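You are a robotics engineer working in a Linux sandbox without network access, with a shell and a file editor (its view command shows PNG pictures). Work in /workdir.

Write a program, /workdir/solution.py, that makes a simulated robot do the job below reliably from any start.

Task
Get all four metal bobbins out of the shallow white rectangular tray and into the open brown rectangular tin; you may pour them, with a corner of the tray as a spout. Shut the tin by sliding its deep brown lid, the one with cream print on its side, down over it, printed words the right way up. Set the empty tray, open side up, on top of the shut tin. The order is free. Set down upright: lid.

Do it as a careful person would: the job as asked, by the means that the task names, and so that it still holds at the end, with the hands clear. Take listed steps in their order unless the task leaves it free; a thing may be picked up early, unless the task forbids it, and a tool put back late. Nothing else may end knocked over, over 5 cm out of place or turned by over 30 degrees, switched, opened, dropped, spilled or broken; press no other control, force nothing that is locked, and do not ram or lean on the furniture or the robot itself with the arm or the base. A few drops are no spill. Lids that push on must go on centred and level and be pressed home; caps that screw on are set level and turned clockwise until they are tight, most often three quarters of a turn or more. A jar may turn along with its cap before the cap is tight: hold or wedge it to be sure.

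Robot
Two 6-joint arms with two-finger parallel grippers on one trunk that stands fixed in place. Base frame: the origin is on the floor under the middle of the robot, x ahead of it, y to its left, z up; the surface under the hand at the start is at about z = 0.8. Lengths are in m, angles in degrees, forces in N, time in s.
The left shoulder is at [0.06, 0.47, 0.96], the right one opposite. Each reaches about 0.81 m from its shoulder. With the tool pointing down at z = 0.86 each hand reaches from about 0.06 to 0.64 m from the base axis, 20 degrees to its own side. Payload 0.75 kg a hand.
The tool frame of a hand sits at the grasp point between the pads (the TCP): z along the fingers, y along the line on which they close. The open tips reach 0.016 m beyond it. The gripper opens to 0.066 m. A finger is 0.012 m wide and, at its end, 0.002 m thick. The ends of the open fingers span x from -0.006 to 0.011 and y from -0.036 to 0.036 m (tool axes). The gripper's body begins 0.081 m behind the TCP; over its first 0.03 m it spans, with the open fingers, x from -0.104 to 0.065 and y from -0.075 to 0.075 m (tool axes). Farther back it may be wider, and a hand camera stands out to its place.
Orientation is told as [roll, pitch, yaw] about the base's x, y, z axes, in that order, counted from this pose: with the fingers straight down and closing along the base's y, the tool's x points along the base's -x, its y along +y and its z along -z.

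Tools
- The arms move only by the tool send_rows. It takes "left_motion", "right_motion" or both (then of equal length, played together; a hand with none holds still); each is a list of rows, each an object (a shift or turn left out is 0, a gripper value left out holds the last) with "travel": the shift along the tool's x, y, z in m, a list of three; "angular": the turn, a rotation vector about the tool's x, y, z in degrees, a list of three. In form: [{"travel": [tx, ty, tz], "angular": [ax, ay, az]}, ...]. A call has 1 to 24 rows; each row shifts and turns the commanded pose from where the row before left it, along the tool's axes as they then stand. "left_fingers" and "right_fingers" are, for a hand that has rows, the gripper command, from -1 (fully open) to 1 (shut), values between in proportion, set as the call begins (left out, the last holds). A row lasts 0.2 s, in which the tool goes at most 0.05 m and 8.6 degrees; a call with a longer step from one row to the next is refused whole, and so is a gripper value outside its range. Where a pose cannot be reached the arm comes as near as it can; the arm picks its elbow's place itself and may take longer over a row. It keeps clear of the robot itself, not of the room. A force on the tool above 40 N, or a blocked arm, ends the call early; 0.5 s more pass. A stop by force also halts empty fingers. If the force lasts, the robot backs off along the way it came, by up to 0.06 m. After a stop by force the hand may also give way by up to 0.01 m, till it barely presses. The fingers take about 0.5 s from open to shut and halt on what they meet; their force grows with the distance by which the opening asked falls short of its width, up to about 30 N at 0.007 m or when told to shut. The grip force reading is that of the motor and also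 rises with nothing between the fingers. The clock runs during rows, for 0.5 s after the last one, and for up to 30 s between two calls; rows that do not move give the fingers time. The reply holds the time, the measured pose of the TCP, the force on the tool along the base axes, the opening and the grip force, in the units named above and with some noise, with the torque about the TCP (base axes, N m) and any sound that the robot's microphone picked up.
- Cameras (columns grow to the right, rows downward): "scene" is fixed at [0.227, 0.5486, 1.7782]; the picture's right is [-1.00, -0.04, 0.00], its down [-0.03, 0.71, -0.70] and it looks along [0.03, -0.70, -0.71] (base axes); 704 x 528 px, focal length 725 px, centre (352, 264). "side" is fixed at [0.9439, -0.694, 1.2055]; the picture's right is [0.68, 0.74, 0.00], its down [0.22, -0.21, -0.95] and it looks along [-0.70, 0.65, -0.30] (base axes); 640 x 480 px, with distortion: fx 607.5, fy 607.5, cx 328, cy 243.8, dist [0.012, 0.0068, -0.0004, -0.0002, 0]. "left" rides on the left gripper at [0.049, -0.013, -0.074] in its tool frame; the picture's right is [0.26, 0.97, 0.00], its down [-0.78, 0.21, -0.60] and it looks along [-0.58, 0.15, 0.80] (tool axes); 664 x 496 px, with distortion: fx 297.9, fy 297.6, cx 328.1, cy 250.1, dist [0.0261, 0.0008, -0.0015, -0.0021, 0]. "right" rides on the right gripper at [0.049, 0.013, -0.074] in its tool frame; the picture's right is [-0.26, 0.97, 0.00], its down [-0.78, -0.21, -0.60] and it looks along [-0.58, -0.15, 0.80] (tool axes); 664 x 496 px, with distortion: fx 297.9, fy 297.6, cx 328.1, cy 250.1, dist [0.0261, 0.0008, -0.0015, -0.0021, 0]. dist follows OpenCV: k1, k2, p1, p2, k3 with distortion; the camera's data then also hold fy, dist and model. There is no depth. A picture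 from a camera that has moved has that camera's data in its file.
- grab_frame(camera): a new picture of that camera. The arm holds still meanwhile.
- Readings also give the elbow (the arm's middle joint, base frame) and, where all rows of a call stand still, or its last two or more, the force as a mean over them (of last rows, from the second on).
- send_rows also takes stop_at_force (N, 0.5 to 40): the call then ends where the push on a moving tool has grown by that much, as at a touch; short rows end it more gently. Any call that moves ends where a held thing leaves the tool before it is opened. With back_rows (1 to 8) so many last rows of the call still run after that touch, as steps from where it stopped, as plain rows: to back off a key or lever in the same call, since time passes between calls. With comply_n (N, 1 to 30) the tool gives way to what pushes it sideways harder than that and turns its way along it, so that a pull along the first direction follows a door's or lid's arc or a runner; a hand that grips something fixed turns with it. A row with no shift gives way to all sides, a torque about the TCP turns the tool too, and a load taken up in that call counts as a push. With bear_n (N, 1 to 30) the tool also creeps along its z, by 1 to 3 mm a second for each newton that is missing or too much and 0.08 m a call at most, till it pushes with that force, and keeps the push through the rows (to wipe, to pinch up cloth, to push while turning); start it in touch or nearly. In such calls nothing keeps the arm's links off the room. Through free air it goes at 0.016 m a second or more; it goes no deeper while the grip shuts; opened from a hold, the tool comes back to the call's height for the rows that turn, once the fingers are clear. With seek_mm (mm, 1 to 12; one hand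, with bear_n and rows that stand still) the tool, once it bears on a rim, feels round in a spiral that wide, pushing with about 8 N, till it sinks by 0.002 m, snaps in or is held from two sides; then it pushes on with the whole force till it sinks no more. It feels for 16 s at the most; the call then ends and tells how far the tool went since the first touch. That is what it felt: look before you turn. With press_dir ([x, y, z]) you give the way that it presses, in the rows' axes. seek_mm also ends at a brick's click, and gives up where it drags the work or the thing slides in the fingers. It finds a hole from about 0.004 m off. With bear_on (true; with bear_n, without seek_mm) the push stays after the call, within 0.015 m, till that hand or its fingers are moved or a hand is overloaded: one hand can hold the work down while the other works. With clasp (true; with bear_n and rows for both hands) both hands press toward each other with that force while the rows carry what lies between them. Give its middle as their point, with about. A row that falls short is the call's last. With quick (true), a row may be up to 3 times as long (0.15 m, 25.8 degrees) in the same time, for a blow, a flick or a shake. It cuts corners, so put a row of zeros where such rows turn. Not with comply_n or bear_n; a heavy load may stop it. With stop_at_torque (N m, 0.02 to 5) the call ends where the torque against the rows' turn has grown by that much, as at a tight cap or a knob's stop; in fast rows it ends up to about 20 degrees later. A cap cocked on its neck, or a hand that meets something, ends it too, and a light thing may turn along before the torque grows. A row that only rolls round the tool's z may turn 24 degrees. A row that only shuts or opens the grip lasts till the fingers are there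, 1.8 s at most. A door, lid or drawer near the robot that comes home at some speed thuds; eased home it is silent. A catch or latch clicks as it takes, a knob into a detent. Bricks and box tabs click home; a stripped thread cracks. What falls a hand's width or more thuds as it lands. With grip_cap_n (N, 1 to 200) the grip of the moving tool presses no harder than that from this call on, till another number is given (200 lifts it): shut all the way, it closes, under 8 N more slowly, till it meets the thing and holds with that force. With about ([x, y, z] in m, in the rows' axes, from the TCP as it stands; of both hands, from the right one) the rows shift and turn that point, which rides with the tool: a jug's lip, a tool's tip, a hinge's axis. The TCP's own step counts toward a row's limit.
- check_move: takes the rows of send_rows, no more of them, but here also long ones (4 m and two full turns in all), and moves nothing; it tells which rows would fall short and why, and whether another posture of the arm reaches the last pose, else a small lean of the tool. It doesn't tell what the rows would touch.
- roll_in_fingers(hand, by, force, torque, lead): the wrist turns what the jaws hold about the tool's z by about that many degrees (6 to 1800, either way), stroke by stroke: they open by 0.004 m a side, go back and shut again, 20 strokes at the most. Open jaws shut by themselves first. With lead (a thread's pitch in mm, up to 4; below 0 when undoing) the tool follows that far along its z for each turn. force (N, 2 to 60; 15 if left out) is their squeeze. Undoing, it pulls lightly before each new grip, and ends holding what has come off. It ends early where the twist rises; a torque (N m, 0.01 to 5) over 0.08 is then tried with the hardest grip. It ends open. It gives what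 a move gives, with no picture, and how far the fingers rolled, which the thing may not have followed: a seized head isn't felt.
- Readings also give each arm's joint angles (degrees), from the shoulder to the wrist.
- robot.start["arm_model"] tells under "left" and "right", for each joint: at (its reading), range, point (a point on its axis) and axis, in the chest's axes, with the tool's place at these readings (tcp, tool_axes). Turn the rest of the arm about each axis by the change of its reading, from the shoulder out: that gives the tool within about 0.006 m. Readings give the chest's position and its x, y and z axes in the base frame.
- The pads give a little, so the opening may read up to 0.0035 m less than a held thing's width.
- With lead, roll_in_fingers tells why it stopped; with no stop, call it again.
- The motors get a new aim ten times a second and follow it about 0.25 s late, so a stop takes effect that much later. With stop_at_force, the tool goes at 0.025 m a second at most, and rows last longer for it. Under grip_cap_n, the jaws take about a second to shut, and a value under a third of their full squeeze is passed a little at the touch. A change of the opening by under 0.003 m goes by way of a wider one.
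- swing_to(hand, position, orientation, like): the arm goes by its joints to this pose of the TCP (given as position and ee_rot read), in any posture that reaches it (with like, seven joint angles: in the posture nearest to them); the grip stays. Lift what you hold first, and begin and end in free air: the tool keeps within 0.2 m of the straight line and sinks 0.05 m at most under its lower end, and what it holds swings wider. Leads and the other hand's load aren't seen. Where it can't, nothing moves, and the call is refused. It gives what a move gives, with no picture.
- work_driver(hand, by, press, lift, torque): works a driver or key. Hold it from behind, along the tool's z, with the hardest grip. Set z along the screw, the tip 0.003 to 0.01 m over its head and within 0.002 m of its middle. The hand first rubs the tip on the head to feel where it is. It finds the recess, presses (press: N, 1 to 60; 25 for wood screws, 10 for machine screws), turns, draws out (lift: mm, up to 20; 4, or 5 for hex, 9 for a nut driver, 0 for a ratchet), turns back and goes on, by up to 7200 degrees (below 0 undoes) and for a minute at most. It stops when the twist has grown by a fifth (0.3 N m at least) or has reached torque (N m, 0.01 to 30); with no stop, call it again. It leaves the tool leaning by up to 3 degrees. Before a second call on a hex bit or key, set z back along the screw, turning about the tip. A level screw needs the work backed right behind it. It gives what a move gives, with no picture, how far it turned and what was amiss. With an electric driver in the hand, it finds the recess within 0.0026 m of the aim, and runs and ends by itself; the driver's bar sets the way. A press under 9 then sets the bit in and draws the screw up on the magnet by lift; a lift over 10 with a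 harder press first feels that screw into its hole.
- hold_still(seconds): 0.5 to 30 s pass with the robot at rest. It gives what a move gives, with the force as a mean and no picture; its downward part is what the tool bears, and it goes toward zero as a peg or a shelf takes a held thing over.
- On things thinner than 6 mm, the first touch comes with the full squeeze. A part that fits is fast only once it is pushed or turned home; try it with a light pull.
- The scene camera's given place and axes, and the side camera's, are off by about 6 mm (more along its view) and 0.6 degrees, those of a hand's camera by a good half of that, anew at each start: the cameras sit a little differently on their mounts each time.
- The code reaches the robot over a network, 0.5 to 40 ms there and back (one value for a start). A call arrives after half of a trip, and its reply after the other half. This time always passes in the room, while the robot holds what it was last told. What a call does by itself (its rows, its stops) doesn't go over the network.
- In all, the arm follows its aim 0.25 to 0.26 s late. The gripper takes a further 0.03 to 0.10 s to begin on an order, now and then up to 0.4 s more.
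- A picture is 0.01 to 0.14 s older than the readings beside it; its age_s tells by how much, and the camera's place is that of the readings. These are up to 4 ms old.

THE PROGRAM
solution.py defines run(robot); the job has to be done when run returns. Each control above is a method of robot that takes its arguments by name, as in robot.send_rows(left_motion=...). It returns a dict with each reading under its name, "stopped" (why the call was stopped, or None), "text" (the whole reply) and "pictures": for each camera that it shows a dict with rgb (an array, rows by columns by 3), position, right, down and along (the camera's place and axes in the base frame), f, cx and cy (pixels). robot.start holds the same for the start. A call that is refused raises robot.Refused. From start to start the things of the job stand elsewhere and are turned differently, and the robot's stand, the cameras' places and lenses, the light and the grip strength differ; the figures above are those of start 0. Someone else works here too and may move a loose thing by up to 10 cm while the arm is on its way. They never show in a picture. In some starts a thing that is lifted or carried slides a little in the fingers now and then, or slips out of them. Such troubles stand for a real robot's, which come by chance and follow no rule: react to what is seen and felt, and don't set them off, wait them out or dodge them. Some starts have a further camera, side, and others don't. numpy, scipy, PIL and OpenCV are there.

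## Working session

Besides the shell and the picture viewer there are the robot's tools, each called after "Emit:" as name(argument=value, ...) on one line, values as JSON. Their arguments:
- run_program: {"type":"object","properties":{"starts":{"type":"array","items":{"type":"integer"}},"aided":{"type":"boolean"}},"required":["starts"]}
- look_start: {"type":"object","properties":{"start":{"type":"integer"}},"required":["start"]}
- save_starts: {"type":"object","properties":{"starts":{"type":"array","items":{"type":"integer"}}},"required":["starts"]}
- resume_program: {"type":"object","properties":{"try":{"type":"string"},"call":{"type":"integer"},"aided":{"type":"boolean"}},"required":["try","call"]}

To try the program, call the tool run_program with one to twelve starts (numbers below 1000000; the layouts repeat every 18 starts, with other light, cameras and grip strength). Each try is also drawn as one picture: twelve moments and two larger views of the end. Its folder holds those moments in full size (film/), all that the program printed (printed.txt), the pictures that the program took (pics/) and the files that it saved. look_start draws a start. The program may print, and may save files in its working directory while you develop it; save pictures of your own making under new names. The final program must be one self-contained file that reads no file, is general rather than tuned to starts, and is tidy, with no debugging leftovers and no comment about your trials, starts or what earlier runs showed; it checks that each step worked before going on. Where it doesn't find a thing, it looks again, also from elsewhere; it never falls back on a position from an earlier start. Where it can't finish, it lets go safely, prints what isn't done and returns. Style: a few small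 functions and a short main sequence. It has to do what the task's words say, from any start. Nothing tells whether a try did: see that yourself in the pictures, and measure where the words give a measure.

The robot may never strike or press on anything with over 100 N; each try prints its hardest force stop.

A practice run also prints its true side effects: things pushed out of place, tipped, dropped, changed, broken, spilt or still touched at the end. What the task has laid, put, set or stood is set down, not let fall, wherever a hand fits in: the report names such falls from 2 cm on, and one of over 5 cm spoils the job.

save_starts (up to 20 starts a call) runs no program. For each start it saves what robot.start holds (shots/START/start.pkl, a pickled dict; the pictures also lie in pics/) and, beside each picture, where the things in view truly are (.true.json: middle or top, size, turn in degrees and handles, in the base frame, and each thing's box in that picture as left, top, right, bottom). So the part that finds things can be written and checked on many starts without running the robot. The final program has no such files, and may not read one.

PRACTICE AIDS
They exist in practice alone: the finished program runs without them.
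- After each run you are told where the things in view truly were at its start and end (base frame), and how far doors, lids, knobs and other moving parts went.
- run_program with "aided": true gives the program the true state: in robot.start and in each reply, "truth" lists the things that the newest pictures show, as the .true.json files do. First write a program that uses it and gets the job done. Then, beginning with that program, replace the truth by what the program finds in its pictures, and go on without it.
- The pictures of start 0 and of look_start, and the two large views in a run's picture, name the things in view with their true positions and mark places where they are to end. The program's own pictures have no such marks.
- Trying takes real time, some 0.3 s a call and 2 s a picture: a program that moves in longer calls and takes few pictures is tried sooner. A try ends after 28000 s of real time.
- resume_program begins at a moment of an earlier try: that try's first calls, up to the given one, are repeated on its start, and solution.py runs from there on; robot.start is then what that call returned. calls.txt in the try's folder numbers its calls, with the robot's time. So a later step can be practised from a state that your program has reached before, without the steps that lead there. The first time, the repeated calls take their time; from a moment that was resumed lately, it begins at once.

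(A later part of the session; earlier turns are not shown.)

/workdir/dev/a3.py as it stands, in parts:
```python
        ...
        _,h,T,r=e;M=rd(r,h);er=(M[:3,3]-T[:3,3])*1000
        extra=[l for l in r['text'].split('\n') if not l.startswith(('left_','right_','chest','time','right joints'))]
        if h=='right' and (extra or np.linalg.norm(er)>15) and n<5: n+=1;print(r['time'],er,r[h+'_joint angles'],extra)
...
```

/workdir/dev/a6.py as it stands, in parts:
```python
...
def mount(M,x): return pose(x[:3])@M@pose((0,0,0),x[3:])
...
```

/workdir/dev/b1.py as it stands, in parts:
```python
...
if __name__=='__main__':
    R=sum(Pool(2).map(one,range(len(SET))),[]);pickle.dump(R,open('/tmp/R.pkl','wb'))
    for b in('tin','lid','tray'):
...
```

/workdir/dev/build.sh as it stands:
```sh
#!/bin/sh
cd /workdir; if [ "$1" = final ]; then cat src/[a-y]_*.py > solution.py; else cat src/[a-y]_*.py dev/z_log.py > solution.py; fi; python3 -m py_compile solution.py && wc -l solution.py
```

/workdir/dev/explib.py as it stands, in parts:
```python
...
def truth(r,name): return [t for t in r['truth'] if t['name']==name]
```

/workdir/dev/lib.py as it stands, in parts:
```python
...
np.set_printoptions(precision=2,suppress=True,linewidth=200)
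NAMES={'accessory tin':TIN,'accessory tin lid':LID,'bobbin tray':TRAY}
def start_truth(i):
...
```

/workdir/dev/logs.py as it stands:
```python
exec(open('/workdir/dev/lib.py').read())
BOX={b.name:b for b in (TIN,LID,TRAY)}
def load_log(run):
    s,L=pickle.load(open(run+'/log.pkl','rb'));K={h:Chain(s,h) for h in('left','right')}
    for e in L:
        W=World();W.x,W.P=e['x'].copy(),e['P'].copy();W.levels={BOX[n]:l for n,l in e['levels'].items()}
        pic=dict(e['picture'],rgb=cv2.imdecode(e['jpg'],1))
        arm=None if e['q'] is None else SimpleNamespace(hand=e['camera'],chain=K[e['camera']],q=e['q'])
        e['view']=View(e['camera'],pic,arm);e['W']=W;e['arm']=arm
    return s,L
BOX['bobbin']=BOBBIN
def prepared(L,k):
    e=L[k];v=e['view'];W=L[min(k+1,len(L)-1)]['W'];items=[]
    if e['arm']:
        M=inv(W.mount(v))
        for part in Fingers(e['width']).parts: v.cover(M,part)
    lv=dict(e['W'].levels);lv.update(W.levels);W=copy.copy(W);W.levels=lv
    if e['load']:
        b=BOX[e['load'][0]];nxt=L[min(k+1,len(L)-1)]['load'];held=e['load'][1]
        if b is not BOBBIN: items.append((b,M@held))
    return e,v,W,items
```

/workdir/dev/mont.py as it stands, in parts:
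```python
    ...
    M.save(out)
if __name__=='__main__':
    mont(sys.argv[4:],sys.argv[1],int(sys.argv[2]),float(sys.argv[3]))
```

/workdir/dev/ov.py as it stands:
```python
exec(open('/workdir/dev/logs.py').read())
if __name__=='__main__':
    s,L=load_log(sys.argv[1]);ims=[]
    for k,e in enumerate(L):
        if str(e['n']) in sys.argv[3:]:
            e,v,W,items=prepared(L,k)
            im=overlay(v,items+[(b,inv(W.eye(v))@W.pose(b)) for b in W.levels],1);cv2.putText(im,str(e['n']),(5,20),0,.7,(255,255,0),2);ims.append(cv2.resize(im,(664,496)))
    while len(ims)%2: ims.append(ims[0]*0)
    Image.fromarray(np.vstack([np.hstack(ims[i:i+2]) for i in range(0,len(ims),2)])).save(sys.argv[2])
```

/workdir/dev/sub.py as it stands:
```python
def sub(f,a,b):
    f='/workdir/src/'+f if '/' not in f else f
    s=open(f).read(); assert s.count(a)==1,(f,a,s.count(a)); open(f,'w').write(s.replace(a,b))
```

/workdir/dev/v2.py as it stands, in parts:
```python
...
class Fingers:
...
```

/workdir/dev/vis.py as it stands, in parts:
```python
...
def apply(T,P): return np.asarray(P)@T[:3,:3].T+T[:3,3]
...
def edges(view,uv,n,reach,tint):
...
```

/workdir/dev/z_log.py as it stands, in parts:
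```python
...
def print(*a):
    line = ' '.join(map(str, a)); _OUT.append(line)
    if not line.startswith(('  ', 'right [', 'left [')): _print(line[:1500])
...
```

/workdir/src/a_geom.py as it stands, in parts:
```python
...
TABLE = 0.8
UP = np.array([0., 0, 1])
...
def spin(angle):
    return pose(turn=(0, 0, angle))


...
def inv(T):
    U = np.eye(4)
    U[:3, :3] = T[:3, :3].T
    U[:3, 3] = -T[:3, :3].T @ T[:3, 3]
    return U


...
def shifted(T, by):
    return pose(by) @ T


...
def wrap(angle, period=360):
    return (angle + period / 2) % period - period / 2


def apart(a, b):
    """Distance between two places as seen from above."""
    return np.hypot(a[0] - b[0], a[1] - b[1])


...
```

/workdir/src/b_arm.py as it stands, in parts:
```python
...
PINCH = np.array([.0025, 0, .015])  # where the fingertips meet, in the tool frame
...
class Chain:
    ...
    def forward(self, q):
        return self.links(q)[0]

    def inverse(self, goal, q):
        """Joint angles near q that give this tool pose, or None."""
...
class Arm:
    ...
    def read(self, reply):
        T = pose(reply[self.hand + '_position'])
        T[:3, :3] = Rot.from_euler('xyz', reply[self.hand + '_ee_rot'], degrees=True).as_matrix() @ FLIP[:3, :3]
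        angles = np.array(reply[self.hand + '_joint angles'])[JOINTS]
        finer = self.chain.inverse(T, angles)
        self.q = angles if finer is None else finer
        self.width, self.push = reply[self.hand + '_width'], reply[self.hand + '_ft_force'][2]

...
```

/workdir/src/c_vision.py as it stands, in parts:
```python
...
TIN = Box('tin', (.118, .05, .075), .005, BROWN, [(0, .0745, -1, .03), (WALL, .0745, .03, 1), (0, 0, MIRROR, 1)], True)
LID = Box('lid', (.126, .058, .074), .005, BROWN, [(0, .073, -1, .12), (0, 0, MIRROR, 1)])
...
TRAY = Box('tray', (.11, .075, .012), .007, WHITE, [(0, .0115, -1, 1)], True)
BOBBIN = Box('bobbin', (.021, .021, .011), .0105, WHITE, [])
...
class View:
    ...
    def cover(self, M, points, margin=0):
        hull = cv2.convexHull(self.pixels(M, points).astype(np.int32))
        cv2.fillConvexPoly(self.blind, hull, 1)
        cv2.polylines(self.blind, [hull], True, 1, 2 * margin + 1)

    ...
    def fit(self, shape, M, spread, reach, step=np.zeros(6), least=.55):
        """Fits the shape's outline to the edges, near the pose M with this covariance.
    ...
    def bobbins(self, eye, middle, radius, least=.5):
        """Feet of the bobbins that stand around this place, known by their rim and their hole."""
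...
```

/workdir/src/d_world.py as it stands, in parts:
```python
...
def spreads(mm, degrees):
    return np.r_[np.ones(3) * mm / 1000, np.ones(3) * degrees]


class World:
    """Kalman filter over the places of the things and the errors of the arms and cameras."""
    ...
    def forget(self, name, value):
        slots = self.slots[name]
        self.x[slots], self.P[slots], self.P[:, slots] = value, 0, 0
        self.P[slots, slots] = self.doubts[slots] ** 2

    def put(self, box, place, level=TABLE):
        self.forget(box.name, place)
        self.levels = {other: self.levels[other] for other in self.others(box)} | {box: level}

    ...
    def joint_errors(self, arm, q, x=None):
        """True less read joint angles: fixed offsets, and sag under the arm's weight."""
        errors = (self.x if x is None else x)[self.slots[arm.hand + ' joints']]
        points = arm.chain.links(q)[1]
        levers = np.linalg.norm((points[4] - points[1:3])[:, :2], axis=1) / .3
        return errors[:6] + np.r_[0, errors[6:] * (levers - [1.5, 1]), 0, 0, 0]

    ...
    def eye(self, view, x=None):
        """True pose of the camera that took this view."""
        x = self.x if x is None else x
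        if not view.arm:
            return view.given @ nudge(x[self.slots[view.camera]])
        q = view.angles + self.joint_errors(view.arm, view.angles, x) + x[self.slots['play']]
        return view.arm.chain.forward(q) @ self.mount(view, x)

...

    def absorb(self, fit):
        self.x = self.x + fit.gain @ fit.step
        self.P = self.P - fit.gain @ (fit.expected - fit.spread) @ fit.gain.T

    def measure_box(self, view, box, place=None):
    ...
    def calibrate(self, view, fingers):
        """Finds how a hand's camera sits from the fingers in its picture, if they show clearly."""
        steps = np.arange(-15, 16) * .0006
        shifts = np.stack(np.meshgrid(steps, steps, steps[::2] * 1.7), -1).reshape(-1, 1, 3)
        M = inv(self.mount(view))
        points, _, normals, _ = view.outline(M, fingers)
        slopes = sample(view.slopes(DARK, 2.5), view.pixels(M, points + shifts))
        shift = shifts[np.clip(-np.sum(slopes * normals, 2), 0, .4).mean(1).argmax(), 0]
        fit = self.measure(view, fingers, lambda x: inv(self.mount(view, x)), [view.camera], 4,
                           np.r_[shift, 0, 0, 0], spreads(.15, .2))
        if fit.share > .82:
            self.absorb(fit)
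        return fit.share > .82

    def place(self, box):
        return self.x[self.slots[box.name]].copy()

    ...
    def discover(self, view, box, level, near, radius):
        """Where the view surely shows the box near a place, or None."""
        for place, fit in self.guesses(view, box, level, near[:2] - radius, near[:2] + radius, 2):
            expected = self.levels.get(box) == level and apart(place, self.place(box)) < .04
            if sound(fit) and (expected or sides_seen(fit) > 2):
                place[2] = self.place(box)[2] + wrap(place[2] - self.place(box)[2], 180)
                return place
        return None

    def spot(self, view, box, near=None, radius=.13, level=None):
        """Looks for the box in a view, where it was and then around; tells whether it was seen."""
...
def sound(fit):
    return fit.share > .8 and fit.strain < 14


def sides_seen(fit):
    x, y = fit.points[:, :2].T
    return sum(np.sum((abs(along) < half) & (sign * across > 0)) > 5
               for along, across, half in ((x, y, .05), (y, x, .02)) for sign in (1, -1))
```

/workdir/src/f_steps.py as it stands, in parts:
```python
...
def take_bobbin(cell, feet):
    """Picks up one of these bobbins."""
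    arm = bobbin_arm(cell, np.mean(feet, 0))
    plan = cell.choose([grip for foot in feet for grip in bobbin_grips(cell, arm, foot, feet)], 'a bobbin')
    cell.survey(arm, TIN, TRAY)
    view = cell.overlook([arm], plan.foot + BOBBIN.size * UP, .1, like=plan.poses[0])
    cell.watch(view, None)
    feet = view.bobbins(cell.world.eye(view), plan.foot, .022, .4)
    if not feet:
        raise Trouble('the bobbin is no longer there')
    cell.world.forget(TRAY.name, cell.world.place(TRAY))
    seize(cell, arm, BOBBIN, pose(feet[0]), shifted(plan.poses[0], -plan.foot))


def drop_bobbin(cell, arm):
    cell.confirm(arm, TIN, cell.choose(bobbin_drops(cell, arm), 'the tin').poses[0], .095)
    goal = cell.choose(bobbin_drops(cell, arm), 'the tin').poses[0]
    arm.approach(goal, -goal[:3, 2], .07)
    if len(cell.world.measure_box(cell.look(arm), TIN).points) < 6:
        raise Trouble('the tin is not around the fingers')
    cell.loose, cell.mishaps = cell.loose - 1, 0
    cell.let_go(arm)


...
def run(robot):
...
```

```bash
cd /workdir; cat dev/sub.py; python3 - <<'E'
exec(open('/workdir/dev/sub.py').read())
sub('d_world.py', '''    def put(self, box, place, level=TABLE):''', '''    def loosen(self, box):
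        """Allows for a slight nudge of the box."""
        slots = self.slots[box.name]
        self.P[slots, slots] += (self.doubts[slots] / 12) ** 2

    def put(self, box, place, level=TABLE):''')
sub('d_world.py', '''            if sound(fit) and (expected or sides_seen(fit) > 2):''', '''            if sound(fit) and min(sides_seen(fit)) > 0 and (expected or sum(sides_seen(fit)) > 2):''')
sub('d_world.py', '''    x, y = fit.points[:, :2].T
    return sum(np.sum((abs(along) < half) & (sign * across > 0)) > 5
               for along, across, half in ((x, y, .05), (y, x, .02)) for sign in (1, -1))''', '''    """How many of the long sides, and how many of the ends, lie on edges."""
    x, y = fit.points[:, :2].T
    return [sum(np.sum((abs(along) < half) & (sign * across > 0)) > 5 for sign in (1, -1))
            for along, across, half in ((x, y, .05), (y, x, .02))]''')
sub('f_steps.py', '''    cell.loose, cell.mishaps = cell.loose - 1, 0
''', '''    cell.loose, cell.mishaps = cell.loose - 1, 0
    cell.world.loosen(TIN)
''')
sub('f_steps.py', '''            if not feet:
                return
''', '''            if not feet:
                return cell.surveyed.clear()
''')
E
grep -n "sides_seen" src/*.py; diff -r src_v6 src | grep -c '^[<>]'; cat dev/bench.py | head -40; ls runs/*/log.pkl | wc -l
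```

```text
def sub(f,a,b):
    f='/workdir/src/'+f if '/' not in f else f
    s=open(f).read(); assert s.count(a)==1,(f,a,s.count(a)); open(f,'w').write(s.replace(a,b))
src/d_world.py:139:            if sound(fit) and min(sides_seen(fit)) > 0 and (expected or sum(sides_seen(fit)) > 2):
src/d_world.py:170:def sides_seen(fit):
15
exec(open('/workdir/dev/logs.py').read())
SET=pickle.load(open('/tmp/set.pkl','rb'))
def get(e):
    W=World();W.x,W.P=e['x'].copy(),e['P'].copy();W.levels={BOX[n]:l for n,l in e['levels'].items()}
    arm=SimpleNamespace(hand=e['camera'],chain=Chain(e['start'],e['camera']),q=e['q'])
    v=View(e['camera'],dict(e['picture'],rgb=cv2.imdecode(e['jpg'],1)),arm)
    W.forget('play',0)
    if not W.x[W.slots[e['camera']]].any(): W.calibrate(v,Fingers(e['width']))
    M=inv(W.mount(v))
    for part in Fingers(e['width']).parts: v.cover(M,part)
    if e['load']:
        b=BOX[e['load'][0]];held=e['held1'][1] if e['held1'] and e['held1'][0]==b.name else e['load'][1]
        v.cover(M@held,b.rims,4)
    T={NAMES[t['name']]:t for t in e['things'] if t['name'] in NAMES and not(e['load'] and e['load'][0]==NAMES[t['name']].name)}
    if LID in T and TIN in T and apart(T[LID]['centre'],T[TIN]['centre'])<.03: del T[TIN]
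    return v,W,T
def level_of(b,t): return {TIN:TABLE,LID:SEAT if t['centre'][2]>.84 else TABLE,TRAY:SEAT+.074 if t['centre'][2]>.85 else TABLE}[b]
def sheet(ims,out,cols=4):
    while len(ims)%cols: ims.append(ims[0]*0)
    Image.fromarray(np.vstack([np.hstack(ims[i:i+cols]) for i in range(0,len(ims),cols)])).save(out)
def crop(v,items,label,size=300):
    im=overlay(v,items,1);b,M=items[0];u=v.pixels(M,b.rims);c=(u.min(0)+u.max(0))/2;r=int(min(max((u.max(0)-u.min(0)).max()*1.15,120),480))
    im=cv2.resize(cv2.getRectSubPix(im,(r,r),tuple(np.clip(c,0,[663,495]).tolist())),(size,size),interpolation=cv2.INTER_AREA);cv2.putText(im,label,(3,14),0,.45,(0,255,255),1);return im
97
```

```bash
cd /workdir; python3 - <<'E'
exec(open('/workdir/dev/sub.py').read())
sub('f_steps.py', '''                return cell.surveyed.clear()
''', '''                cell.surveyed.clear()
                return
''')
E
sh dev/build.sh; head -12 dev/lib.py | cut -c1-200; nproc; cat > dev/replay.py <<'E'
exec(open('/workdir/dev/logs.py').read())
from multiprocessing import Pool
NM={'tin':'accessory tin','lid':'accessory tin lid','tray':'bobbin tray'}
def replay(run,loose):
    s,L=load_log(run);W=World();cal=set();truth={};out=[];prev=None
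    for k,e in enumerate(L):
        for t in e['things'] or []:
            if 'size' in t: truth[t['name']]=t
        if not e['arm']: continue
        v=e['view'];nxt=L[min(k+1,len(L)-1)];W.forget('play',0);f=Fingers(e['width'])
        if e['camera'] not in cal and e['width']>.06 and W.calibrate(v,f): cal.add(e['camera'])
        M=inv(W.mount(v))
        for part in f.parts: v.cover(M,part)
        load=e['load'] and BOX[e['load'][0]]
        if load:
            held=nxt['load'][1] if nxt['load'] and nxt['load'][0]==load.name else e['load'][1]
            v.cover(M@held,load.rims,4);W.levels.pop(load,None)
            if load is BOBBIN and TRAY in W.levels and prev is not BOBBIN: W.forget('tray',W.place(TRAY))
        prev=load
        T=v.arm.chain.forward(e['q'])
        if load is BOBBIN and not nxt['load']:
            if loose: W.loosen(TIN)
            continue
        if load is LID:
            est=apply(v.arm.chain.forward(e['q']+W.joint_errors(v.arm,e['q']))@held,LID.size*UP/2)
            if truth[NM['lid']]['tilt']>14 and apart(truth[NM['lid']]['centre'],truth[NM['tin']]['centre'])<.06:
                d=(W.place(TIN)[:2]-truth[NM['tin']]['centre'][:2])-(est-truth[NM['lid']]['centre'])[:2]
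                d=apply(spin(-W.place(TIN)[2]),np.r_[d,0])*1000
                return f"{''.join(out):5s} {d[0]:5.1f} {d[1]:5.1f} {wrap(W.place(TIN)[2]-truth[NM['tin']]['yaw'],180):5.1f}"
        for b in nxt['W'].levels:
            if b not in W.levels: W.spot(v,b,nxt['W'].place(b))
            else:
                ok=W.spot(v,b,radius=.13 if b is TIN and load else 0)
                if load is LID and b is TIN: out.append('FT'[ok])
def both(run): return f"{run[5:]:14s} {replay(run,0)} | {replay(run,1)}"
if __name__=='__main__':
    for r in Pool(4).imap(both,sys.argv[1:]): print(r,flush=True)
E
time python3 dev/replay.py runs/016_* runs/018_* runs/028_*
```

```text
1423 solution.py
import glob,pickle,json,time,sys
for f in sorted(glob.glob('/workdir/src/[a-y]_*.py')): exec(compile(open(f).read(),f,'exec'))
from PIL import Image
np.set_printoptions(precision=2,suppress=True,linewidth=200)
NAMES={'accessory tin':TIN,'accessory tin lid':LID,'bobbin tray':TRAY}
def start_truth(i):
    T={}
    for f in glob.glob(f'/workdir/shots/{i}/pics/*.true.json'):
        for t in json.load(open(f))['things']:
            if t['name'] in NAMES: T[NAMES[t['name']].name]=np.r_[t['centre'][:2],t['yaw']]
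    return T
def overlay(view,items,sc=1):
2
016_start129   T      -1.6   0.7  -0.2 | T      -1.5   1.0  -0.3
016_start147   T      -0.6   1.1  -0.1 | T      -0.9   0.8  -0.3
016_start148   TTT     0.3  -0.5   0.1 | TTT     0.5  -0.0  -0.2
016_start150   T       0.3  -0.2   0.1 | T       0.8  -0.3  -0.0
016_start152   T      -1.6  -1.9   0.3 | T      -1.9  -1.8   0.4
016_start153   T      -1.0  -0.4   0.1 | T      -1.1  -0.6  -0.0
016_start155   FTTF   -0.0  -4.0   2.9 | FFTF   -1.5  -3.4   1.0
016_start156   T      -0.9   0.3   0.3 | T      -1.1   0.4   0.4
016_start157   T      -0.1  -0.2   0.1 | T       0.7  -0.9   0.2
016_start159   T      -0.8  -1.3   0.5 | T      -1.2  -1.1   0.4
016_start160   T       0.7   0.6   0.1 | T       0.8   0.7   0.1
016_start161   T      -0.6  -0.7   0.7 | T      -1.3  -2.3   0.8
018_start162   None | None
018_start165   T       1.4   2.5  -0.0 | T       1.3   2.5  -0.3
018_start166   None | Nonemultiprocessing.pool.RemoteTraceback: 
"""
Traceback (most recent call last):
  File "/workdir/dev/replay.py", line 35, in both
    def both(run): return f"{run[5:]:14s} {replay(run,0)} | {replay(run,1)}"
                                           ~~~~~~^^^^^^^
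  File "/workdir/dev/replay.py", line 5, in replay
    s,L=load_log(run);W=World();cal=set();truth={};out=[];prev=None
        ~~~~~~~~^^^^^
  File "<string>", line 4, in load_log
FileNotFoundError: [Errno 2] No such file or directory: 'runs/018_start171/log.pkl'
"""

The above exception was the direct cause of the following exception:

Traceback (most recent call last):
  File "/workdir/dev/replay.py", line 37, in <module>
    for r in Pool(4).imap(both,sys.argv[1:]): print(r,flush=True)
             ~~~~~~~~~~~~^^^^^^^^^^^^^^^^^^^
FileNotFoundError: [Errno 2] No such file or directory: 'runs/018_start171/log.pkl'

real	0m43.105s
user	1m23.176s
sys	0m2.109s
```

```bash
cd /workdir; python3 dev/replay.py runs/018_start178 runs/028_*
```

```text
018_start178   T       1.6   1.3  -0.2 | T       1.4   1.4  -0.1
028_start1017  FTT    -1.7   0.5  -0.3 | FTT    -1.8   0.5  -0.2
028_start1025  FTF     6.2   8.1   1.5 | FTT     7.2   1.5  -0.3
```

```bash
cd /workdir; grep -E "spot|bobbins" runs/028_start1025/debug.txt | awk '{ $4="";$3="";print}' >/dev/null; grep -E "spot" runs/028_start1025/debug.txt | sed -E 's/ +spot //; s/right //; s/True share //; s/at [^m]*moved [^ ]* true err//' | head -44 | paste - - - ; python3 dev/ov.py runs/028_start1025 /tmp/a.png 6 8 10 158
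```

```text
3 lid 1.00  [ 4.9 -2.5] 1.1	6 tin 1.00  [ 9.3 -5.2] 0.9	8 tray 0.99  [ 2.8 -0.3] 0.7
8 tray 0.99  [2.3 0.5] 0.6	8 tin 0.87  [ 4.1 -8.6] 1.2	10 tin 1.00  [  4.2 -10.3] 1.1
12 tin 0.97  [ 3.1 -9. ] 0.8	14 tray 0.80  [ 0.4 -4.9] 1.0	16 tray 0.98  [ 0.1 -4.4] 1.1
18 tray 0.82  [-1.7 -4.1] 1.1	32 tin 0.86  [-0.2 -5.9] 1.1	46 tray 1.00  [-2.2 -4.2] 1.1
46 tray 1.00  [-2.3 -3.9] 1.1	46 tin 0.82  [ 0.4 -7.5] 0.8	62 tin 0.82  [-0.4 -6.9] 0.8
76 tray 1.00  [-2.9 -5. ] 0.8	76 tray 1.00  [-3.  -4.8] 0.8	92 tin 0.98  [-2.8 -3.8] 2.8
106 tray 1.00  [-1.8 -4.6] 0.3	106 tray 1.00  [-1.9 -4.4] 0.3	123 tin 1.00  [-2.4 -3.7] 2.8
123 tray 0.80  [-7.8 -7.2] 1.6	137 tray 1.00  [-5.3 -5. ] 0.7	137 tray 1.00  [-5.3 -4.7] 0.6
139 lid 1.00  [-3.  -6.9] 0.9	141 lid 1.00  [-3.7 -5.5] 0.7	143 lid 1.00  [-4.1 -5.1] 0.8
155 tin False share 0.69  [-3.1 -2. ] 2.4	158 tin 0.85  [-1.9 -0.1] 2.9	161 tin 0.82  [-0.9 -7.2] 0.3
192 lid 0.97  [-1.2 -2.1] 1.4	197 tray 0.83  [-6.  -1.5] 1.0	225 tray 0.94  [-1.9 -2.3] 1.6
```

View /tmp/a.png

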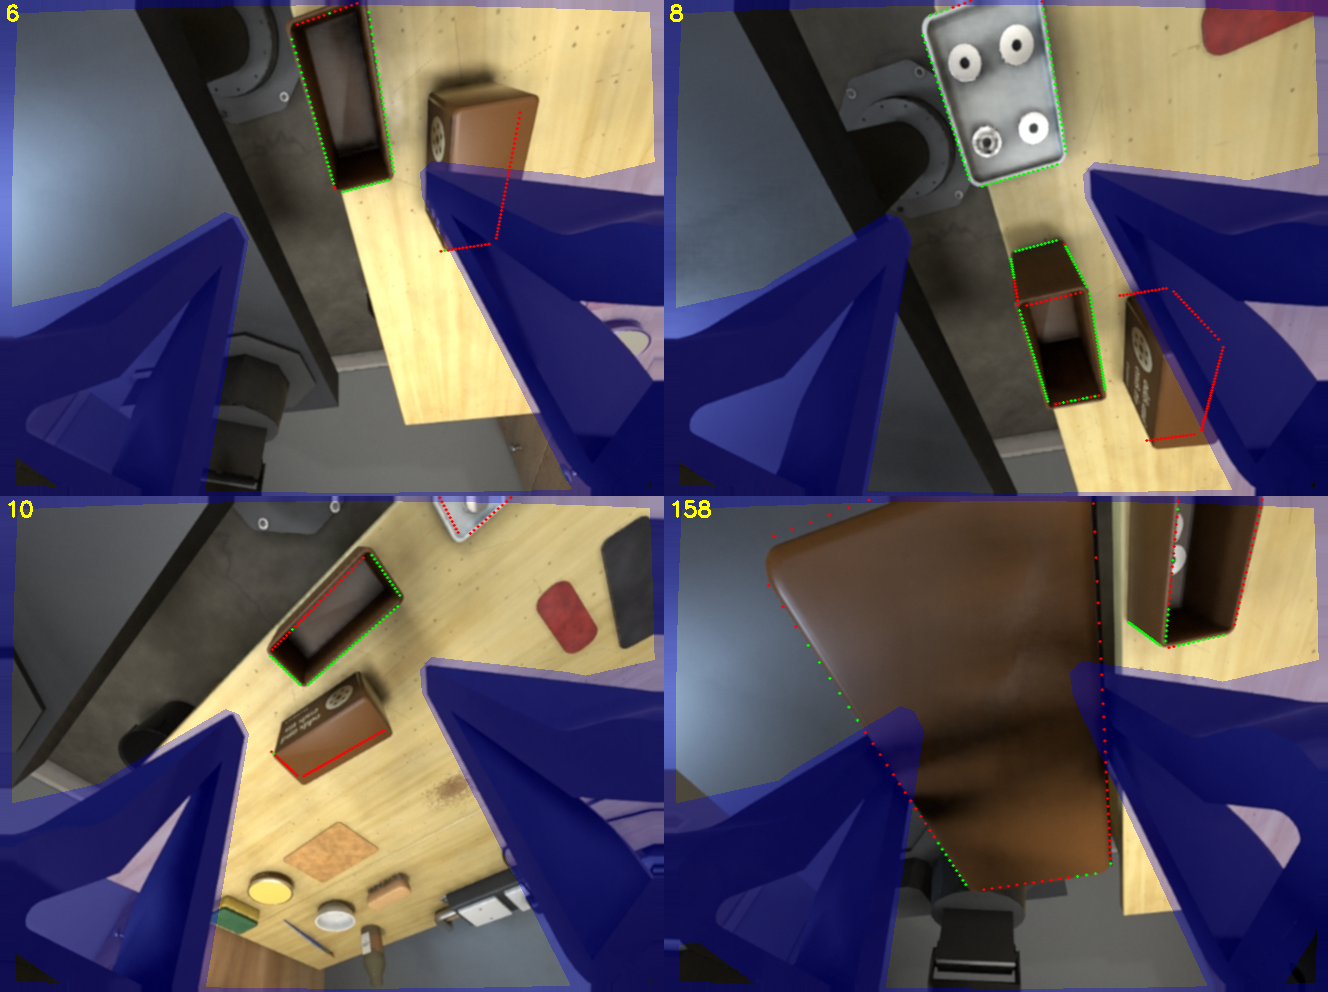

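```bash
cd /workdir; grep -E "spot (3|139) " runs/028_start1025/debug.txt; cat > dev/replay2.py <<'E'
exec(open('/workdir/dev/logs.py').read())
NM={'tin':'accessory tin','lid':'accessory tin lid','tray':'bobbin tray'}
s,L=load_log(sys.argv[1]);W=World();truth={}
for rnd in range(3):
  W.P=np.diag(W.doubts**2);cal=set();row=[];truth={}
  for k,e in enumerate(L):
    for t in e['things'] or []:
        if 'size' in t: truth[t['name']]=t
    if not e['arm']: continue
    if e['load'] and e['load'][0]=='lid': break
    v=e['view'];W.forget('play',0);f=Fingers(e['width'])
    if e['width']>.06:
        if e['camera'] not in cal and W.calibrate(v,f): cal.add(e['camera'])
        if rnd==2:
            W2=World();ok=W2.calibrate(v,f);print('cal',e['n'],ok,W2.x[W2.slots[e['camera']]]*[1e3,1e3,1e3,1,1,1])
    M=inv(W.mount(v))
    for part in f.parts: v.cover(M,part)
    if e['load']: v.cover(M@e['load'][1],BOBBIN.rims,4)
    for b in (TIN,LID,TRAY):
        t=truth.get(NM[b.name])
        if not t: continue
        W.put(b,np.r_[t['centre'][:2],t['yaw']]);sl=W.slots[b.name];W.P[sl,sl]=np.array([.0004,.0004,.4])**2
        fit=W.measure_box(v,b)
        if sound(fit): W.absorb(fit)
        if fit.share>.5: row.append(f"{e['n']}{b.name[:2]} {fit.share:.2f}/{fit.strain:.0f}")
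  h='right';print(W.x[W.slots[h+' joints']],W.x[W.slots[h]]*[1e3,1e3,1e3,1,1,1])
print(*row,sep=', ')
for e in L[:12]: print(e['n'],e['x'][W.slots['right joints']],e['x'][W.slots['right']]*[1e3,1e3,1e3,1,1,1])
E
python3 dev/replay2.py runs/028_start1025
```

```text
   spot 3 right lid True share 1.00 at 0.406 -0.207 85.1 moved 455.4 true err [ 4.9 -2.5] 1.1
   spot 139 right lid True share 1.00 at 0.398 -0.211 84.9 moved 1.0 true err [-3.  -6.9] 0.9
[-1.29 -0.3   0.37  3.23  0.31 -0.46  0.    0.01] [-0.89 -1.48 -2.39 -0.08 -0.02  0.25]
[-1.34 -0.31 -0.1   3.29  0.82 -0.54  0.27 -0.15] [-1.9  -1.49 -0.62  0.13  0.15  0.38]
cal 3 False [0. 0. 0. 0. 0. 0.]
cal 6 False [0. 0. 0. 0. 0. 0.]
cal 8 False [0. 0. 0. 0. 0. 0.]
cal 10 False [0. 0. 0. 0. 0. 0.]
cal 12 False [0. 0. 0. 0. 0. 0.]
cal 14 False [0. 0. 0. 0. 0. 0.]
cal 16 False [0. 0. 0. 0. 0. 0.]
cal 18 False [0. 0. 0. 0. 0. 0.]
cal 46 False [0. 0. 0. 0. 0. 0.]
cal 48 False [0. 0. 0. 0. 0. 0.]
cal 76 False [0. 0. 0. 0. 0. 0.]
cal 78 False [0. 0. 0. 0. 0. 0.]
cal 106 False [0. 0. 0. 0. 0. 0.]
cal 108 False [0. 0. 0. 0. 0. 0.]
cal 137 False [0. 0. 0. 0. 0. 0.]
cal 139 False [0. 0. 0. 0. 0. 0.]
cal 141 False [0. 0. 0. 0. 0. 0.]
cal 143 False [0. 0. 0. 0. 0. 0.]
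[-1.33 -0.27 -0.2   3.28  0.91 -0.54  0.26 -0.32] [-2.23 -1.46 -0.42  0.17  0.22  0.44]
3ti 0.87/0, 3li 1.00/3, 3tr 1.00/0, 6ti 0.94/2, 8ti 0.72/1, 8tr 0.99/1, 10ti 1.00/1, 10li 1.00/0, 12ti 0.96/2, 12tr 0.88/4, 14tr 1.00/1, 16tr 0.99/0, 18ti 0.73/2, 18tr 0.97/1, 32ti 0.94/3, 32li 0.78/1, 32tr 0.78/0, 39ti 0.79/3, 46ti 0.89/2, 46li 0.63/0, 46tr 1.00/1, 48ti 0.80/3, 48tr 0.97/2, 62ti 1.00/2, 62li 0.84/1, 62tr 0.80/0, 69ti 0.67/2, 76ti 0.99/1, 76li 0.58/0, 76tr 1.00/0, 78tr 0.97/2, 92ti 1.00/1, 92li 0.87/1, 92tr 0.80/1, 99ti 0.76/1, 106ti 0.90/1, 106li 0.61/0, 106tr 1.00/2, 108tr 0.93/1, 123ti 0.98/1, 123li 0.90/0, 123tr 0.82/1, 130ti 0.64/1, 137ti 1.00/1, 137li 0.63/0, 137tr 1.00/2, 139ti 0.58/0, 139li 1.00/1, 141ti 0.77/0, 141li 1.00/1, 141tr 0.79/1, 143ti 0.73/1, 143li 1.00/1, 143tr 0.87/0
0 [0. 0. 0. 0. 0. 0. 0. 0.] [0. 0. 0. 0. 0. 0.]
0 [0. 0. 0. 0. 0. 0. 0. 0.] [0. 0. 0. 0. 0. 0.]
3 [0. 0. 0. 0. 0. 0. 0. 0.] [0. 0. 0. 0. 0. 0.]
6 [-0.02 -0.08 -0.09  1.03  0.    0.01  0.02  0.  ] [-0.78 -1.41 -2.56  0.   -0.05  0.24]
8 [ 0.01 -0.46 -0.3   0.28  0.8   0.02 -0.23 -0.  ] [-0.84 -1.3  -2.6   0.07 -0.02  0.24]
10 [-0.01 -0.34 -0.34  0.7   1.74 -0.15  0.61 -0.01] [-0.82 -1.4  -2.59  0.   -0.03  0.24]
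12 [ 0.   -0.35 -0.32  0.74  1.75 -0.15  0.6  -0.01] [-0.84 -1.39 -2.59  0.01 -0.02  0.25]
14 [-0.01 -0.35 -0.25  0.75  1.75 -0.16  0.52 -0.01] [-0.95 -1.16 -2.68  0.16  0.05  0.25]
16 [-0.02 -0.35 -0.23  0.8   1.7  -0.17  0.61 -0.01] [-1.02 -1.17 -2.69  0.16  0.09  0.27]
18 [-0.02 -0.34 -0.24  0.86  1.63 -0.23  0.55 -0.01] [-0.97 -1.22 -2.69  0.13  0.06  0.26]
32 [-0.02 -0.36 -0.23  1.04  1.7  -0.26  0.48 -0.01] [-0.92 -1.29 -2.64  0.08  0.02  0.25]
39 [-0.06 -0.34 -0.24  1.33  1.7  -0.35  0.43 -0.04] [-0.95 -1.4  -2.61  0.    0.03  0.26]
```

```bash
cd /workdir; cat > dev/replay3.py <<'E'
exec(open('/workdir/dev/logs.py').read())
from multiprocessing import Pool
cv2.setNumThreads(1)
NM={'tin':'accessory tin','lid':'accessory tin lid','tray':'bobbin tray'}
_measure=World.measure;CFG={}
def measure(self,view,shape,model,names,reach,step=np.zeros(6),floor=None):
    if floor is None: floor=spreads(*CFG.get('floor',([.25,.25,.4],[.5,.5,.15])))
    return _measure(self,view,shape,model,names,reach,step,floor)
World.measure=measure
def replay(L,cfg):
    CFG.clear();CFG.update(cfg)
    W=World();cal=set();truth={};out=[];prev=None;res=[];seen=tried=0
    for k,e in enumerate(L):
        for t in e['things'] or []:
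            if 'size' in t: truth[t['name']]=t
        if not e['arm']: continue
        v=copy.copy(e['view']);v.blind=v.blind.copy();nxt=L[min(k+1,len(L)-1)];W.forget('play',0);f=Fingers(e['width'])
        sl=W.slots[e['camera']+' joints'];W.P[sl,sl]+=(W.doubts[sl]*cfg.get('j',0))**2
        for b in W.levels: sl=W.slots[b.name];W.P[sl,sl]+=(W.doubts[sl]*cfg.get('b',0))**2
        if e['camera'] not in cal and e['width']>.06 and W.calibrate(v,f): cal.add(e['camera'])
        M=inv(W.mount(v))
        for part in f.parts: v.cover(M,part)
        load=e['load'] and BOX[e['load'][0]]
        if load:
            held=nxt['load'][1] if nxt['load'] and nxt['load'][0]==load.name else e['load'][1]
            v.cover(M@held,load.rims,4);W.levels.pop(load,None)
            if load is BOBBIN and TRAY in W.levels and prev is not BOBBIN: W.forget('tray',W.place(TRAY))
        prev=load
        if load is BOBBIN and not nxt['load']:
            if cfg.get('loose',1): W.loosen(TIN)
            continue
        if load is LID:
            est=apply(v.arm.chain.forward(e['q']+W.joint_errors(v.arm,e['q']))@held,LID.size*UP/2)
            if truth[NM['lid']]['tilt']>14 and apart(truth[NM['lid']]['centre'],truth[NM['tin']]['centre'])<.06:
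                d=np.r_[W.place(TIN)[:2]-truth[NM['tin']]['centre'][:2],0]-(est-truth[NM['lid']]['centre'])
                return np.r_[apply(spin(-W.place(TIN)[2]),d)*1000,seen]
        for b in nxt['W'].levels:
            if b not in W.levels: W.spot(v,b,nxt['W'].place(b))
            else:
                mv=apart(nxt['W'].place(b),e['W'].place(b))>.012
                seen+=W.spot(v,b,radius=.13 if (b is TIN and load) or mv else 0)
VAR=eval(open('/tmp/variants.txt').read())
def job(run):
    try:
        s,L=load_log(run)
        if not any(e['things'] for e in L): return run,None
        first=replay(L,VAR[0])
        return run,None if first is None else [first]+[replay(L,c) for c in VAR[1:]]
    except Exception as x: return run,None
if __name__=='__main__':
    R=[(r,np.array(v)) for r,v in Pool(2).imap(job,sys.argv[1:]) if v is not None and all(a is not None for a in v)]
    A=np.array([v for r,v in R]);print(len(R),'runs')
    for i,c in enumerate(VAR): print(c,'rms',np.sqrt((A[:,i,:3]**2).mean(0)),'max',abs(A[:,i,:3]).max(0),'seen',A[:,i,3].mean().round(1))
    for r,v in R:
        if abs(v[:,:2]).max()>3.5: print(r[5:],*[x[:2].round(1) for x in v])
    pickle.dump(R,open('/tmp/R.pkl','wb'))
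E
cat > /tmp/variants.txt <<'E'
[dict(loose=0),dict(),dict(j=.05),dict(j=.1),dict(b=.015),dict(j=.05,b=.015),dict(floor=([.5,.5,1.5],[.7,.7,.25])),dict(floor=([.8,.8,3],[1,1,.3]))]
E
ls runs/*/log.pkl | cut -c6-8 | uniq -c | tr '\n' ' '; export OMP_NUM_THREADS=1 OPENBLAS_NUM_THREADS=1; time timeout 560 python3 dev/replay3.py $(dirname $(ls runs/01[0-8]_*/log.pkl runs/028*/log.pkl)) 2>&1 | tail -30
```

```text
      1 002       1 004       1 005       1 006       1 007       3 008       3 009       3 010      12 011      11 014       6 015      12 016       1 017       5 018       2 019       5 020       4 021       3 022       3 023       2 024       3 025      12 026       2 028 41 runs
{'loose': 0} rms [1.43 2.2  1.78] max [6.16 8.12 6.51] seen 29.0
{} rms [1.63 1.95 1.76] max [7.15 6.03 6.56] seen 29.3
{'j': 0.05} rms [1.57 1.96 1.76] max [6.62 5.99 6.5 ] seen 29.2
{'j': 0.1} rms [1.68 2.01 1.8 ] max [7.27 6.74 6.25] seen 29.5
{'b': 0.015} rms [1.76 1.82 1.76] max [8.35 5.24 6.42] seen 29.1
{'j': 0.05, 'b': 0.015} rms [1.62 1.74 1.75] max [6.79 5.71 6.49] seen 29.4
{'floor': ([0.5, 0.5, 1.5], [0.7, 0.7, 0.25])} rms [1.33 1.81 1.62] max [3.23 6.12 6.38] seen 30.1
{'floor': ([0.8, 0.8, 3], [1, 1, 0.3])} rms [1.26 1.76 1.64] max [2.85 5.27 6.25] seen 30.6
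010_start3 [3. 2.] [3.1 2. ] [3.2 1.6] [4.  1.8] [3.1 1.2] [3.1 0.9] [3.  1.2] [2.9 0.3]
011_start110 [-1.  -6.1] [-0.8 -6. ] [-1.1 -6. ] [ 0.  -6.7] [-1.3 -5.2] [-1.4 -5.7] [-0.7 -6.1] [-0.7 -5.3]
011_start119 [ 0.2 -4.1] [ 0.5 -4.5] [ 0.1 -4.7] [ 0.2 -4.2] [ 0.5 -4.4] [ 0.4 -4.2] [ 0.5 -4.2] [ 0.2 -4.3]
014_start125 [1.1 1.4] [0.8 3.6] [0.6 3.2] [0.6 0.5] [0.6 3.2] [1.4 1.3] [0.9 2.2] [0.3 1.5]
014_start135 [-0.7  3.6] [-0.6  3.6] [-0.5  3.2] [-0.2  2.6] [-0.1  2.8] [-0.1  3. ] [-0.4  3.1] [-0.5  3.3]
016_start155 [-0. -4.] [-1.5 -3.4] [-0.8 -2.5] [-1.  -3.4] [-0.  -3.8] [-0.6 -2.5] [-1.8 -2.7] [-1.9 -3.1]
028_start1025 [6.2 8.1] [7.2 1.5] [6.6 4.1] [7.3 5.6] [8.3 2.2] [6.8 3.1] [3.2 0.5] [1.6 0.3]
real	6m22.775s
user	11m32.608s
sys	0m2.598s
```

```bash
cd /workdir; python3 - <<'E'
s=open('dev/replay3.py').read()
s=s.replace("World.measure=measure\n","""World.measure=measure
_absorb=World.absorb
def absorb(self,fit):
    if 'soft' in CFG and sys._getframe(1).f_code.co_name=='spot':
        I=np.linalg.inv;seen=I(fit.spread)-I(fit.expected);blur=I(np.eye(6)+seen@np.diag(spreads(*CFG['soft'])**2))
        spread=I(I(fit.expected)+blur@seen);fit=copy.copy(fit);fit.step=spread@blur@I(fit.spread)@fit.step;fit.spread=spread
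    _absorb(self,fit)
World.absorb=absorb
""")
open('dev/replay3.py','w').write(s)
E
cat > /tmp/variants.txt <<'E'
[dict(loose=0),dict(soft=([.5,.5,1.5],[.5,.5,.2])),dict(soft=([.8,.8,3],[1,1,.3])),dict(soft=([.8,.8,3],[1,1,.3]),loose=0),dict(soft=([.3,.3,3],[.3,.3,.1])),dict(soft=([1,1,5],[1.5,1.5,.4])),dict(floor=([.8,.8,3],[1,1,.3]),loose=0),dict(floor=([.5,.5,1],[.7,.7,.25]),soft=([.6,.6,3],[.8,.8,.2]))]
E
export OMP_NUM_THREADS=1 OPENBLAS_NUM_THREADS=1; time timeout 570 python3 dev/replay3.py $(dirname $(ls runs/01[0-8]_*/log.pkl runs/028*/log.pkl)) 2>&1 | tail -30
```

```text
41 runs
{'loose': 0} rms [1.43 2.2  1.78] max [6.16 8.12 6.51] seen 29.0
{'soft': ([0.5, 0.5, 1.5], [0.5, 0.5, 0.2])} rms [1.47 1.85 1.74] max [4.93 6.13 6.49] seen 29.6
{'soft': ([0.8, 0.8, 3], [1, 1, 0.3])} rms [1.33 1.87 1.65] max [3.32 5.64 6.38] seen 29.9
{'soft': ([0.8, 0.8, 3], [1, 1, 0.3]), 'loose': 0} rms [1.12 1.8  1.65] max [3.   5.74 6.32] seen 29.6
{'soft': ([0.3, 0.3, 3], [0.3, 0.3, 0.1])} rms [1.36 1.8  1.73] max [3.74 5.16 6.5 ] seen 29.6
{'soft': ([1, 1, 5], [1.5, 1.5, 0.4])} rms [1.25 1.91 1.69] max [3.03 5.96 6.44] seen 30.5
{'floor': ([0.8, 0.8, 3], [1, 1, 0.3]), 'loose': 0} rms [1.12 1.64 1.62] max [3.03 5.38 6.2 ] seen 30.6
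{'floor': ([0.5, 0.5, 1], [0.7, 0.7, 0.25]), 'soft': ([0.6, 0.6, 3], [0.8, 0.8, 0.2])} rms [1.24 1.9  1.66] max [2.76 6.24 6.38] seen 30.3
010_start3 [3. 2.] [3.5 1.3] [3.3 0.4] [2.4 0.2] [2.4 0.5] [ 2.6 -0.6] [2.3 0.1] [2.8 0.2]
011_start110 [-1.  -6.1] [-0.7 -6.1] [-0.1 -5.6] [-0.4 -5.7] [-0.1 -5.2] [-0.1 -6. ] [-0.8 -5.4] [-0.7 -6.2]
011_start119 [ 0.2 -4.1] [ 0.4 -4.4] [ 0.1 -4.4] [-0.1 -4. ] [ 0.2 -4.4] [-0.2 -4.6] [ 0.1 -3.8] [ 0.1 -4.3]
014_start135 [-0.7  3.6] [-0.5  3.8] [-0.6  3.9] [-0.7  3.8] [-0.5  4.1] [-0.4  3.3] [-0.6  3.3] [-0.6  3.9]
016_start155 [-0. -4.] [-1.7 -3.2] [-1.7 -3.4] [-1.4 -3.4] [-1.4 -3.3] [-1.6 -3.8] [ 0.5 -2.7] [ 0.7 -3.1]
028_start1025 [6.2 8.1] [4.9 1.2] [2.7 0.5] [1.8 1.4] [3.7 2. ] [1.7 0.3] [ 1.  -0.1] [2.4 0.1]
real	5m52.078s
user	11m12.916s
sys	0m5.489s
```

```bash
cd /workdir; python3 - <<'E'
s=open('dev/replay3.py').read()
s=s.replace("def replay(L,cfg):","def replay(L,cfg,Wt=None):")
s=s.replace("""        if load is LID:
""","""        if load is LID and cfg.get('truth'): return W
        if load is LID: return np.array(res).reshape(-1,3)
        if cfg.get('truth'):
            for b in (TIN,LID,TRAY):
                t=next((t for t in e['things'] or [] if t['name']==NM[b.name] and 'size' in t),None)
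                if not t: continue
                W.put(b,np.r_[t['centre'][:2],t['yaw']]);sl=W.slots[b.name];W.P[sl,sl]=np.array([.0004,.0004,.4])**2
                fit=W.measure_box(v,b)
                if sound(fit): W.absorb(fit)
            continue
        if load is LID:
""")
s=s.replace("""or mv else 0)
""","""or mv else 0)
        for eye,middle,radius,old in e.get('bobbins',[]):
            if radius<.03 and len(old):
                feet=v.bobbins(W.eye(v),old[0],radius,.4);true=[np.array(t['centre']) for t in e['things'] if t['name'].endswith(' bobbin')]
                if not len(feet) or not true: res.append([9,9,0]);continue
                d=min((feet[0]-t for t in true),key=np.linalg.norm)*[1,1,0];ch=v.arm.chain;T=ch.forward(e['q']);T=shifted(T,feet[0]-apply(T,PINCH));q=ch.inverse(T,e['q'])
                if q is None or np.linalg.norm(d)>.02: continue
                d=d-(apply(ch.forward(q+W.joint_errors(v.arm,q)),PINCH)-apply(ch.forward(q+Wt.joint_errors(v.arm,q)),PINCH))
                res.append(np.r_[(T[:3,:3].T@(d*[1,1,0]))[:2],d[2]]*1000)
""")
s=s[:s.index("def job(run)")]+'''def job(run):
    try:
        s,L=load_log(run)
        if not any(e['things'] for e in L): return None
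        Wt=replay(L,dict(truth=1,loose=0,soft=([.3,.3,1],[.3,.3,.1])))
        return None if Wt is None else [replay(L,c,Wt) for c in VAR]
    except Exception as x: return None
if __name__=='__main__':
    R=[v for v in Pool(2).imap(job,sys.argv[1:]) if v is not None and all(a is not None for a in v)]
    for i,c in enumerate(VAR):
        A=np.vstack([v[i] for v in R]);lost=(A[:,0]==9).sum();A=A[A[:,0]!=9];print(c,len(A),'lost',lost,'rms',np.sqrt((A**2).mean(0)),'max',abs(A).max(0))
'''
open('dev/replay4.py','w').write(s)
E
cat > /tmp/variants.txt <<'E'
[dict(loose=0),dict(soft=([.8,.8,3],[1,1,.3]),loose=0),dict(soft=([.3,.3,3],[.3,.3,.1]),loose=0),dict(floor=([.8,.8,3],[1,1,.3]),loose=0)]
E
export OMP_NUM_THREADS=1 OPENBLAS_NUM_THREADS=1; time timeout 570 python3 dev/replay4.py $(dirname $(ls runs/01[0-8]_*/log.pkl runs/028*/log.pkl)) 2>&1 | tail -30
```

```text
{'loose': 0} 172 lost 0 rms [1.53 1.48 1.7 ] max [ 6.26  4.68 10.8 ]
{'soft': ([0.8, 0.8, 3], [1, 1, 0.3]), 'loose': 0} 172 lost 0 rms [1.3  1.31 1.6 ] max [ 6.26  4.93 10.57]
{'soft': ([0.3, 0.3, 3], [0.3, 0.3, 0.1]), 'loose': 0} 172 lost 0 rms [1.61 1.55 1.72] max [ 6.26  6.77 10.66]
{'floor': ([0.8, 0.8, 3], [1, 1, 0.3]), 'loose': 0} 172 lost 0 rms [1.27 1.33 1.58] max [ 6.26  4.91 10.52]
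real	3m34.148s
user	6m49.049s
sys	0m3.630s
```

```bash
cd /workdir; cp src_v6/f_steps.py src/f_steps.py; python3 - <<'E'
exec(open('/workdir/dev/sub.py').read())
sub('d_world.py', '''    def loosen(self, box):
        """Allows for a slight nudge of the box."""
        slots = self.slots[box.name]
        self.P[slots, slots] += (self.doubts[slots] / 12) ** 2

''', '')
sub('d_world.py', '''    def absorb(self, fit):
        self.x = self.x + fit.gain @ fit.step
        self.P = self.P - fit.gain @ (fit.expected - fit.spread) @ fit.gain.T
''', '''    def absorb(self, fit, bias=np.zeros(6)):
        """Takes in a fit that may be off by about this much, as when it follows the wrong edge of a rim."""
        prior, posterior = np.linalg.inv([fit.expected, fit.spread])
        discount = np.linalg.inv(np.eye(6) + (posterior - prior) * bias ** 2)
        spread = np.linalg.inv(prior + discount @ (posterior - prior))
        self.x = self.x + fit.gain @ spread @ discount @ posterior @ fit.step
        self.P = self.P - fit.gain @ (fit.expected - spread) @ fit.gain.T
''')
sub('d_world.py', '''        self.absorb(fit)
        return True
''', '''        self.absorb(fit, spreads([.8, .8, 3], [1, 1, .3]))
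        return True
''')
E
diff -r src_v6 src; sh dev/build.sh; echo "[dict(loose=0)]" > /tmp/variants.txt; sed -i 's/^World.absorb=absorb$//' dev/replay3.py; export OMP_NUM_THREADS=1; python3 dev/replay3.py $(dirname $(ls runs/01[0-8]_*/log.pkl runs/028*/log.pkl)) | head -2
```

```text
diff -r src_v6/d_world.py src/d_world.py
75,77c75,81
<     def absorb(self, fit):
<         self.x = self.x + fit.gain @ fit.step
<         self.P = self.P - fit.gain @ (fit.expected - fit.spread) @ fit.gain.T
---
>     def absorb(self, fit, bias=np.zeros(6)):
>         """Takes in a fit that may be off by about this much, as when it follows the wrong edge of a rim."""
>         prior, posterior = np.linalg.inv([fit.expected, fit.spread])
>         discount = np.linalg.inv(np.eye(6) + (posterior - prior) * bias ** 2)
>         spread = np.linalg.inv(prior + discount @ (posterior - prior))
>         self.x = self.x + fit.gain @ spread @ discount @ posterior @ fit.step
>         self.P = self.P - fit.gain @ (fit.expected - spread) @ fit.gain.T
134c138
<             if sound(fit) and (expected or sides_seen(fit) > 2):
---
>             if sound(fit) and min(sides_seen(fit)) > 0 and (expected or sum(sides_seen(fit)) > 2):
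153c157
<         self.absorb(fit)
---
>         self.absorb(fit, spreads([.8, .8, 3], [1, 1, .3]))
165a170
>     """How many of the long sides, and how many of the ends, lie on edges."""
167,168c172,173
<     return sum(np.sum((abs(along) < half) & (sign * across > 0)) > 5
<                for along, across, half in ((x, y, .05), (y, x, .02)) for sign in (1, -1))
---
>     return [sum(np.sum((abs(along) < half) & (sign * across > 0)) > 5 for sign in (1, -1))
>             for along, across, half in ((x, y, .05), (y, x, .02))]
1420 solution.py
41 runs
{'loose': 0} rms [1.12 1.8  1.65] max [3.   5.74 6.32] seen 29.6
```

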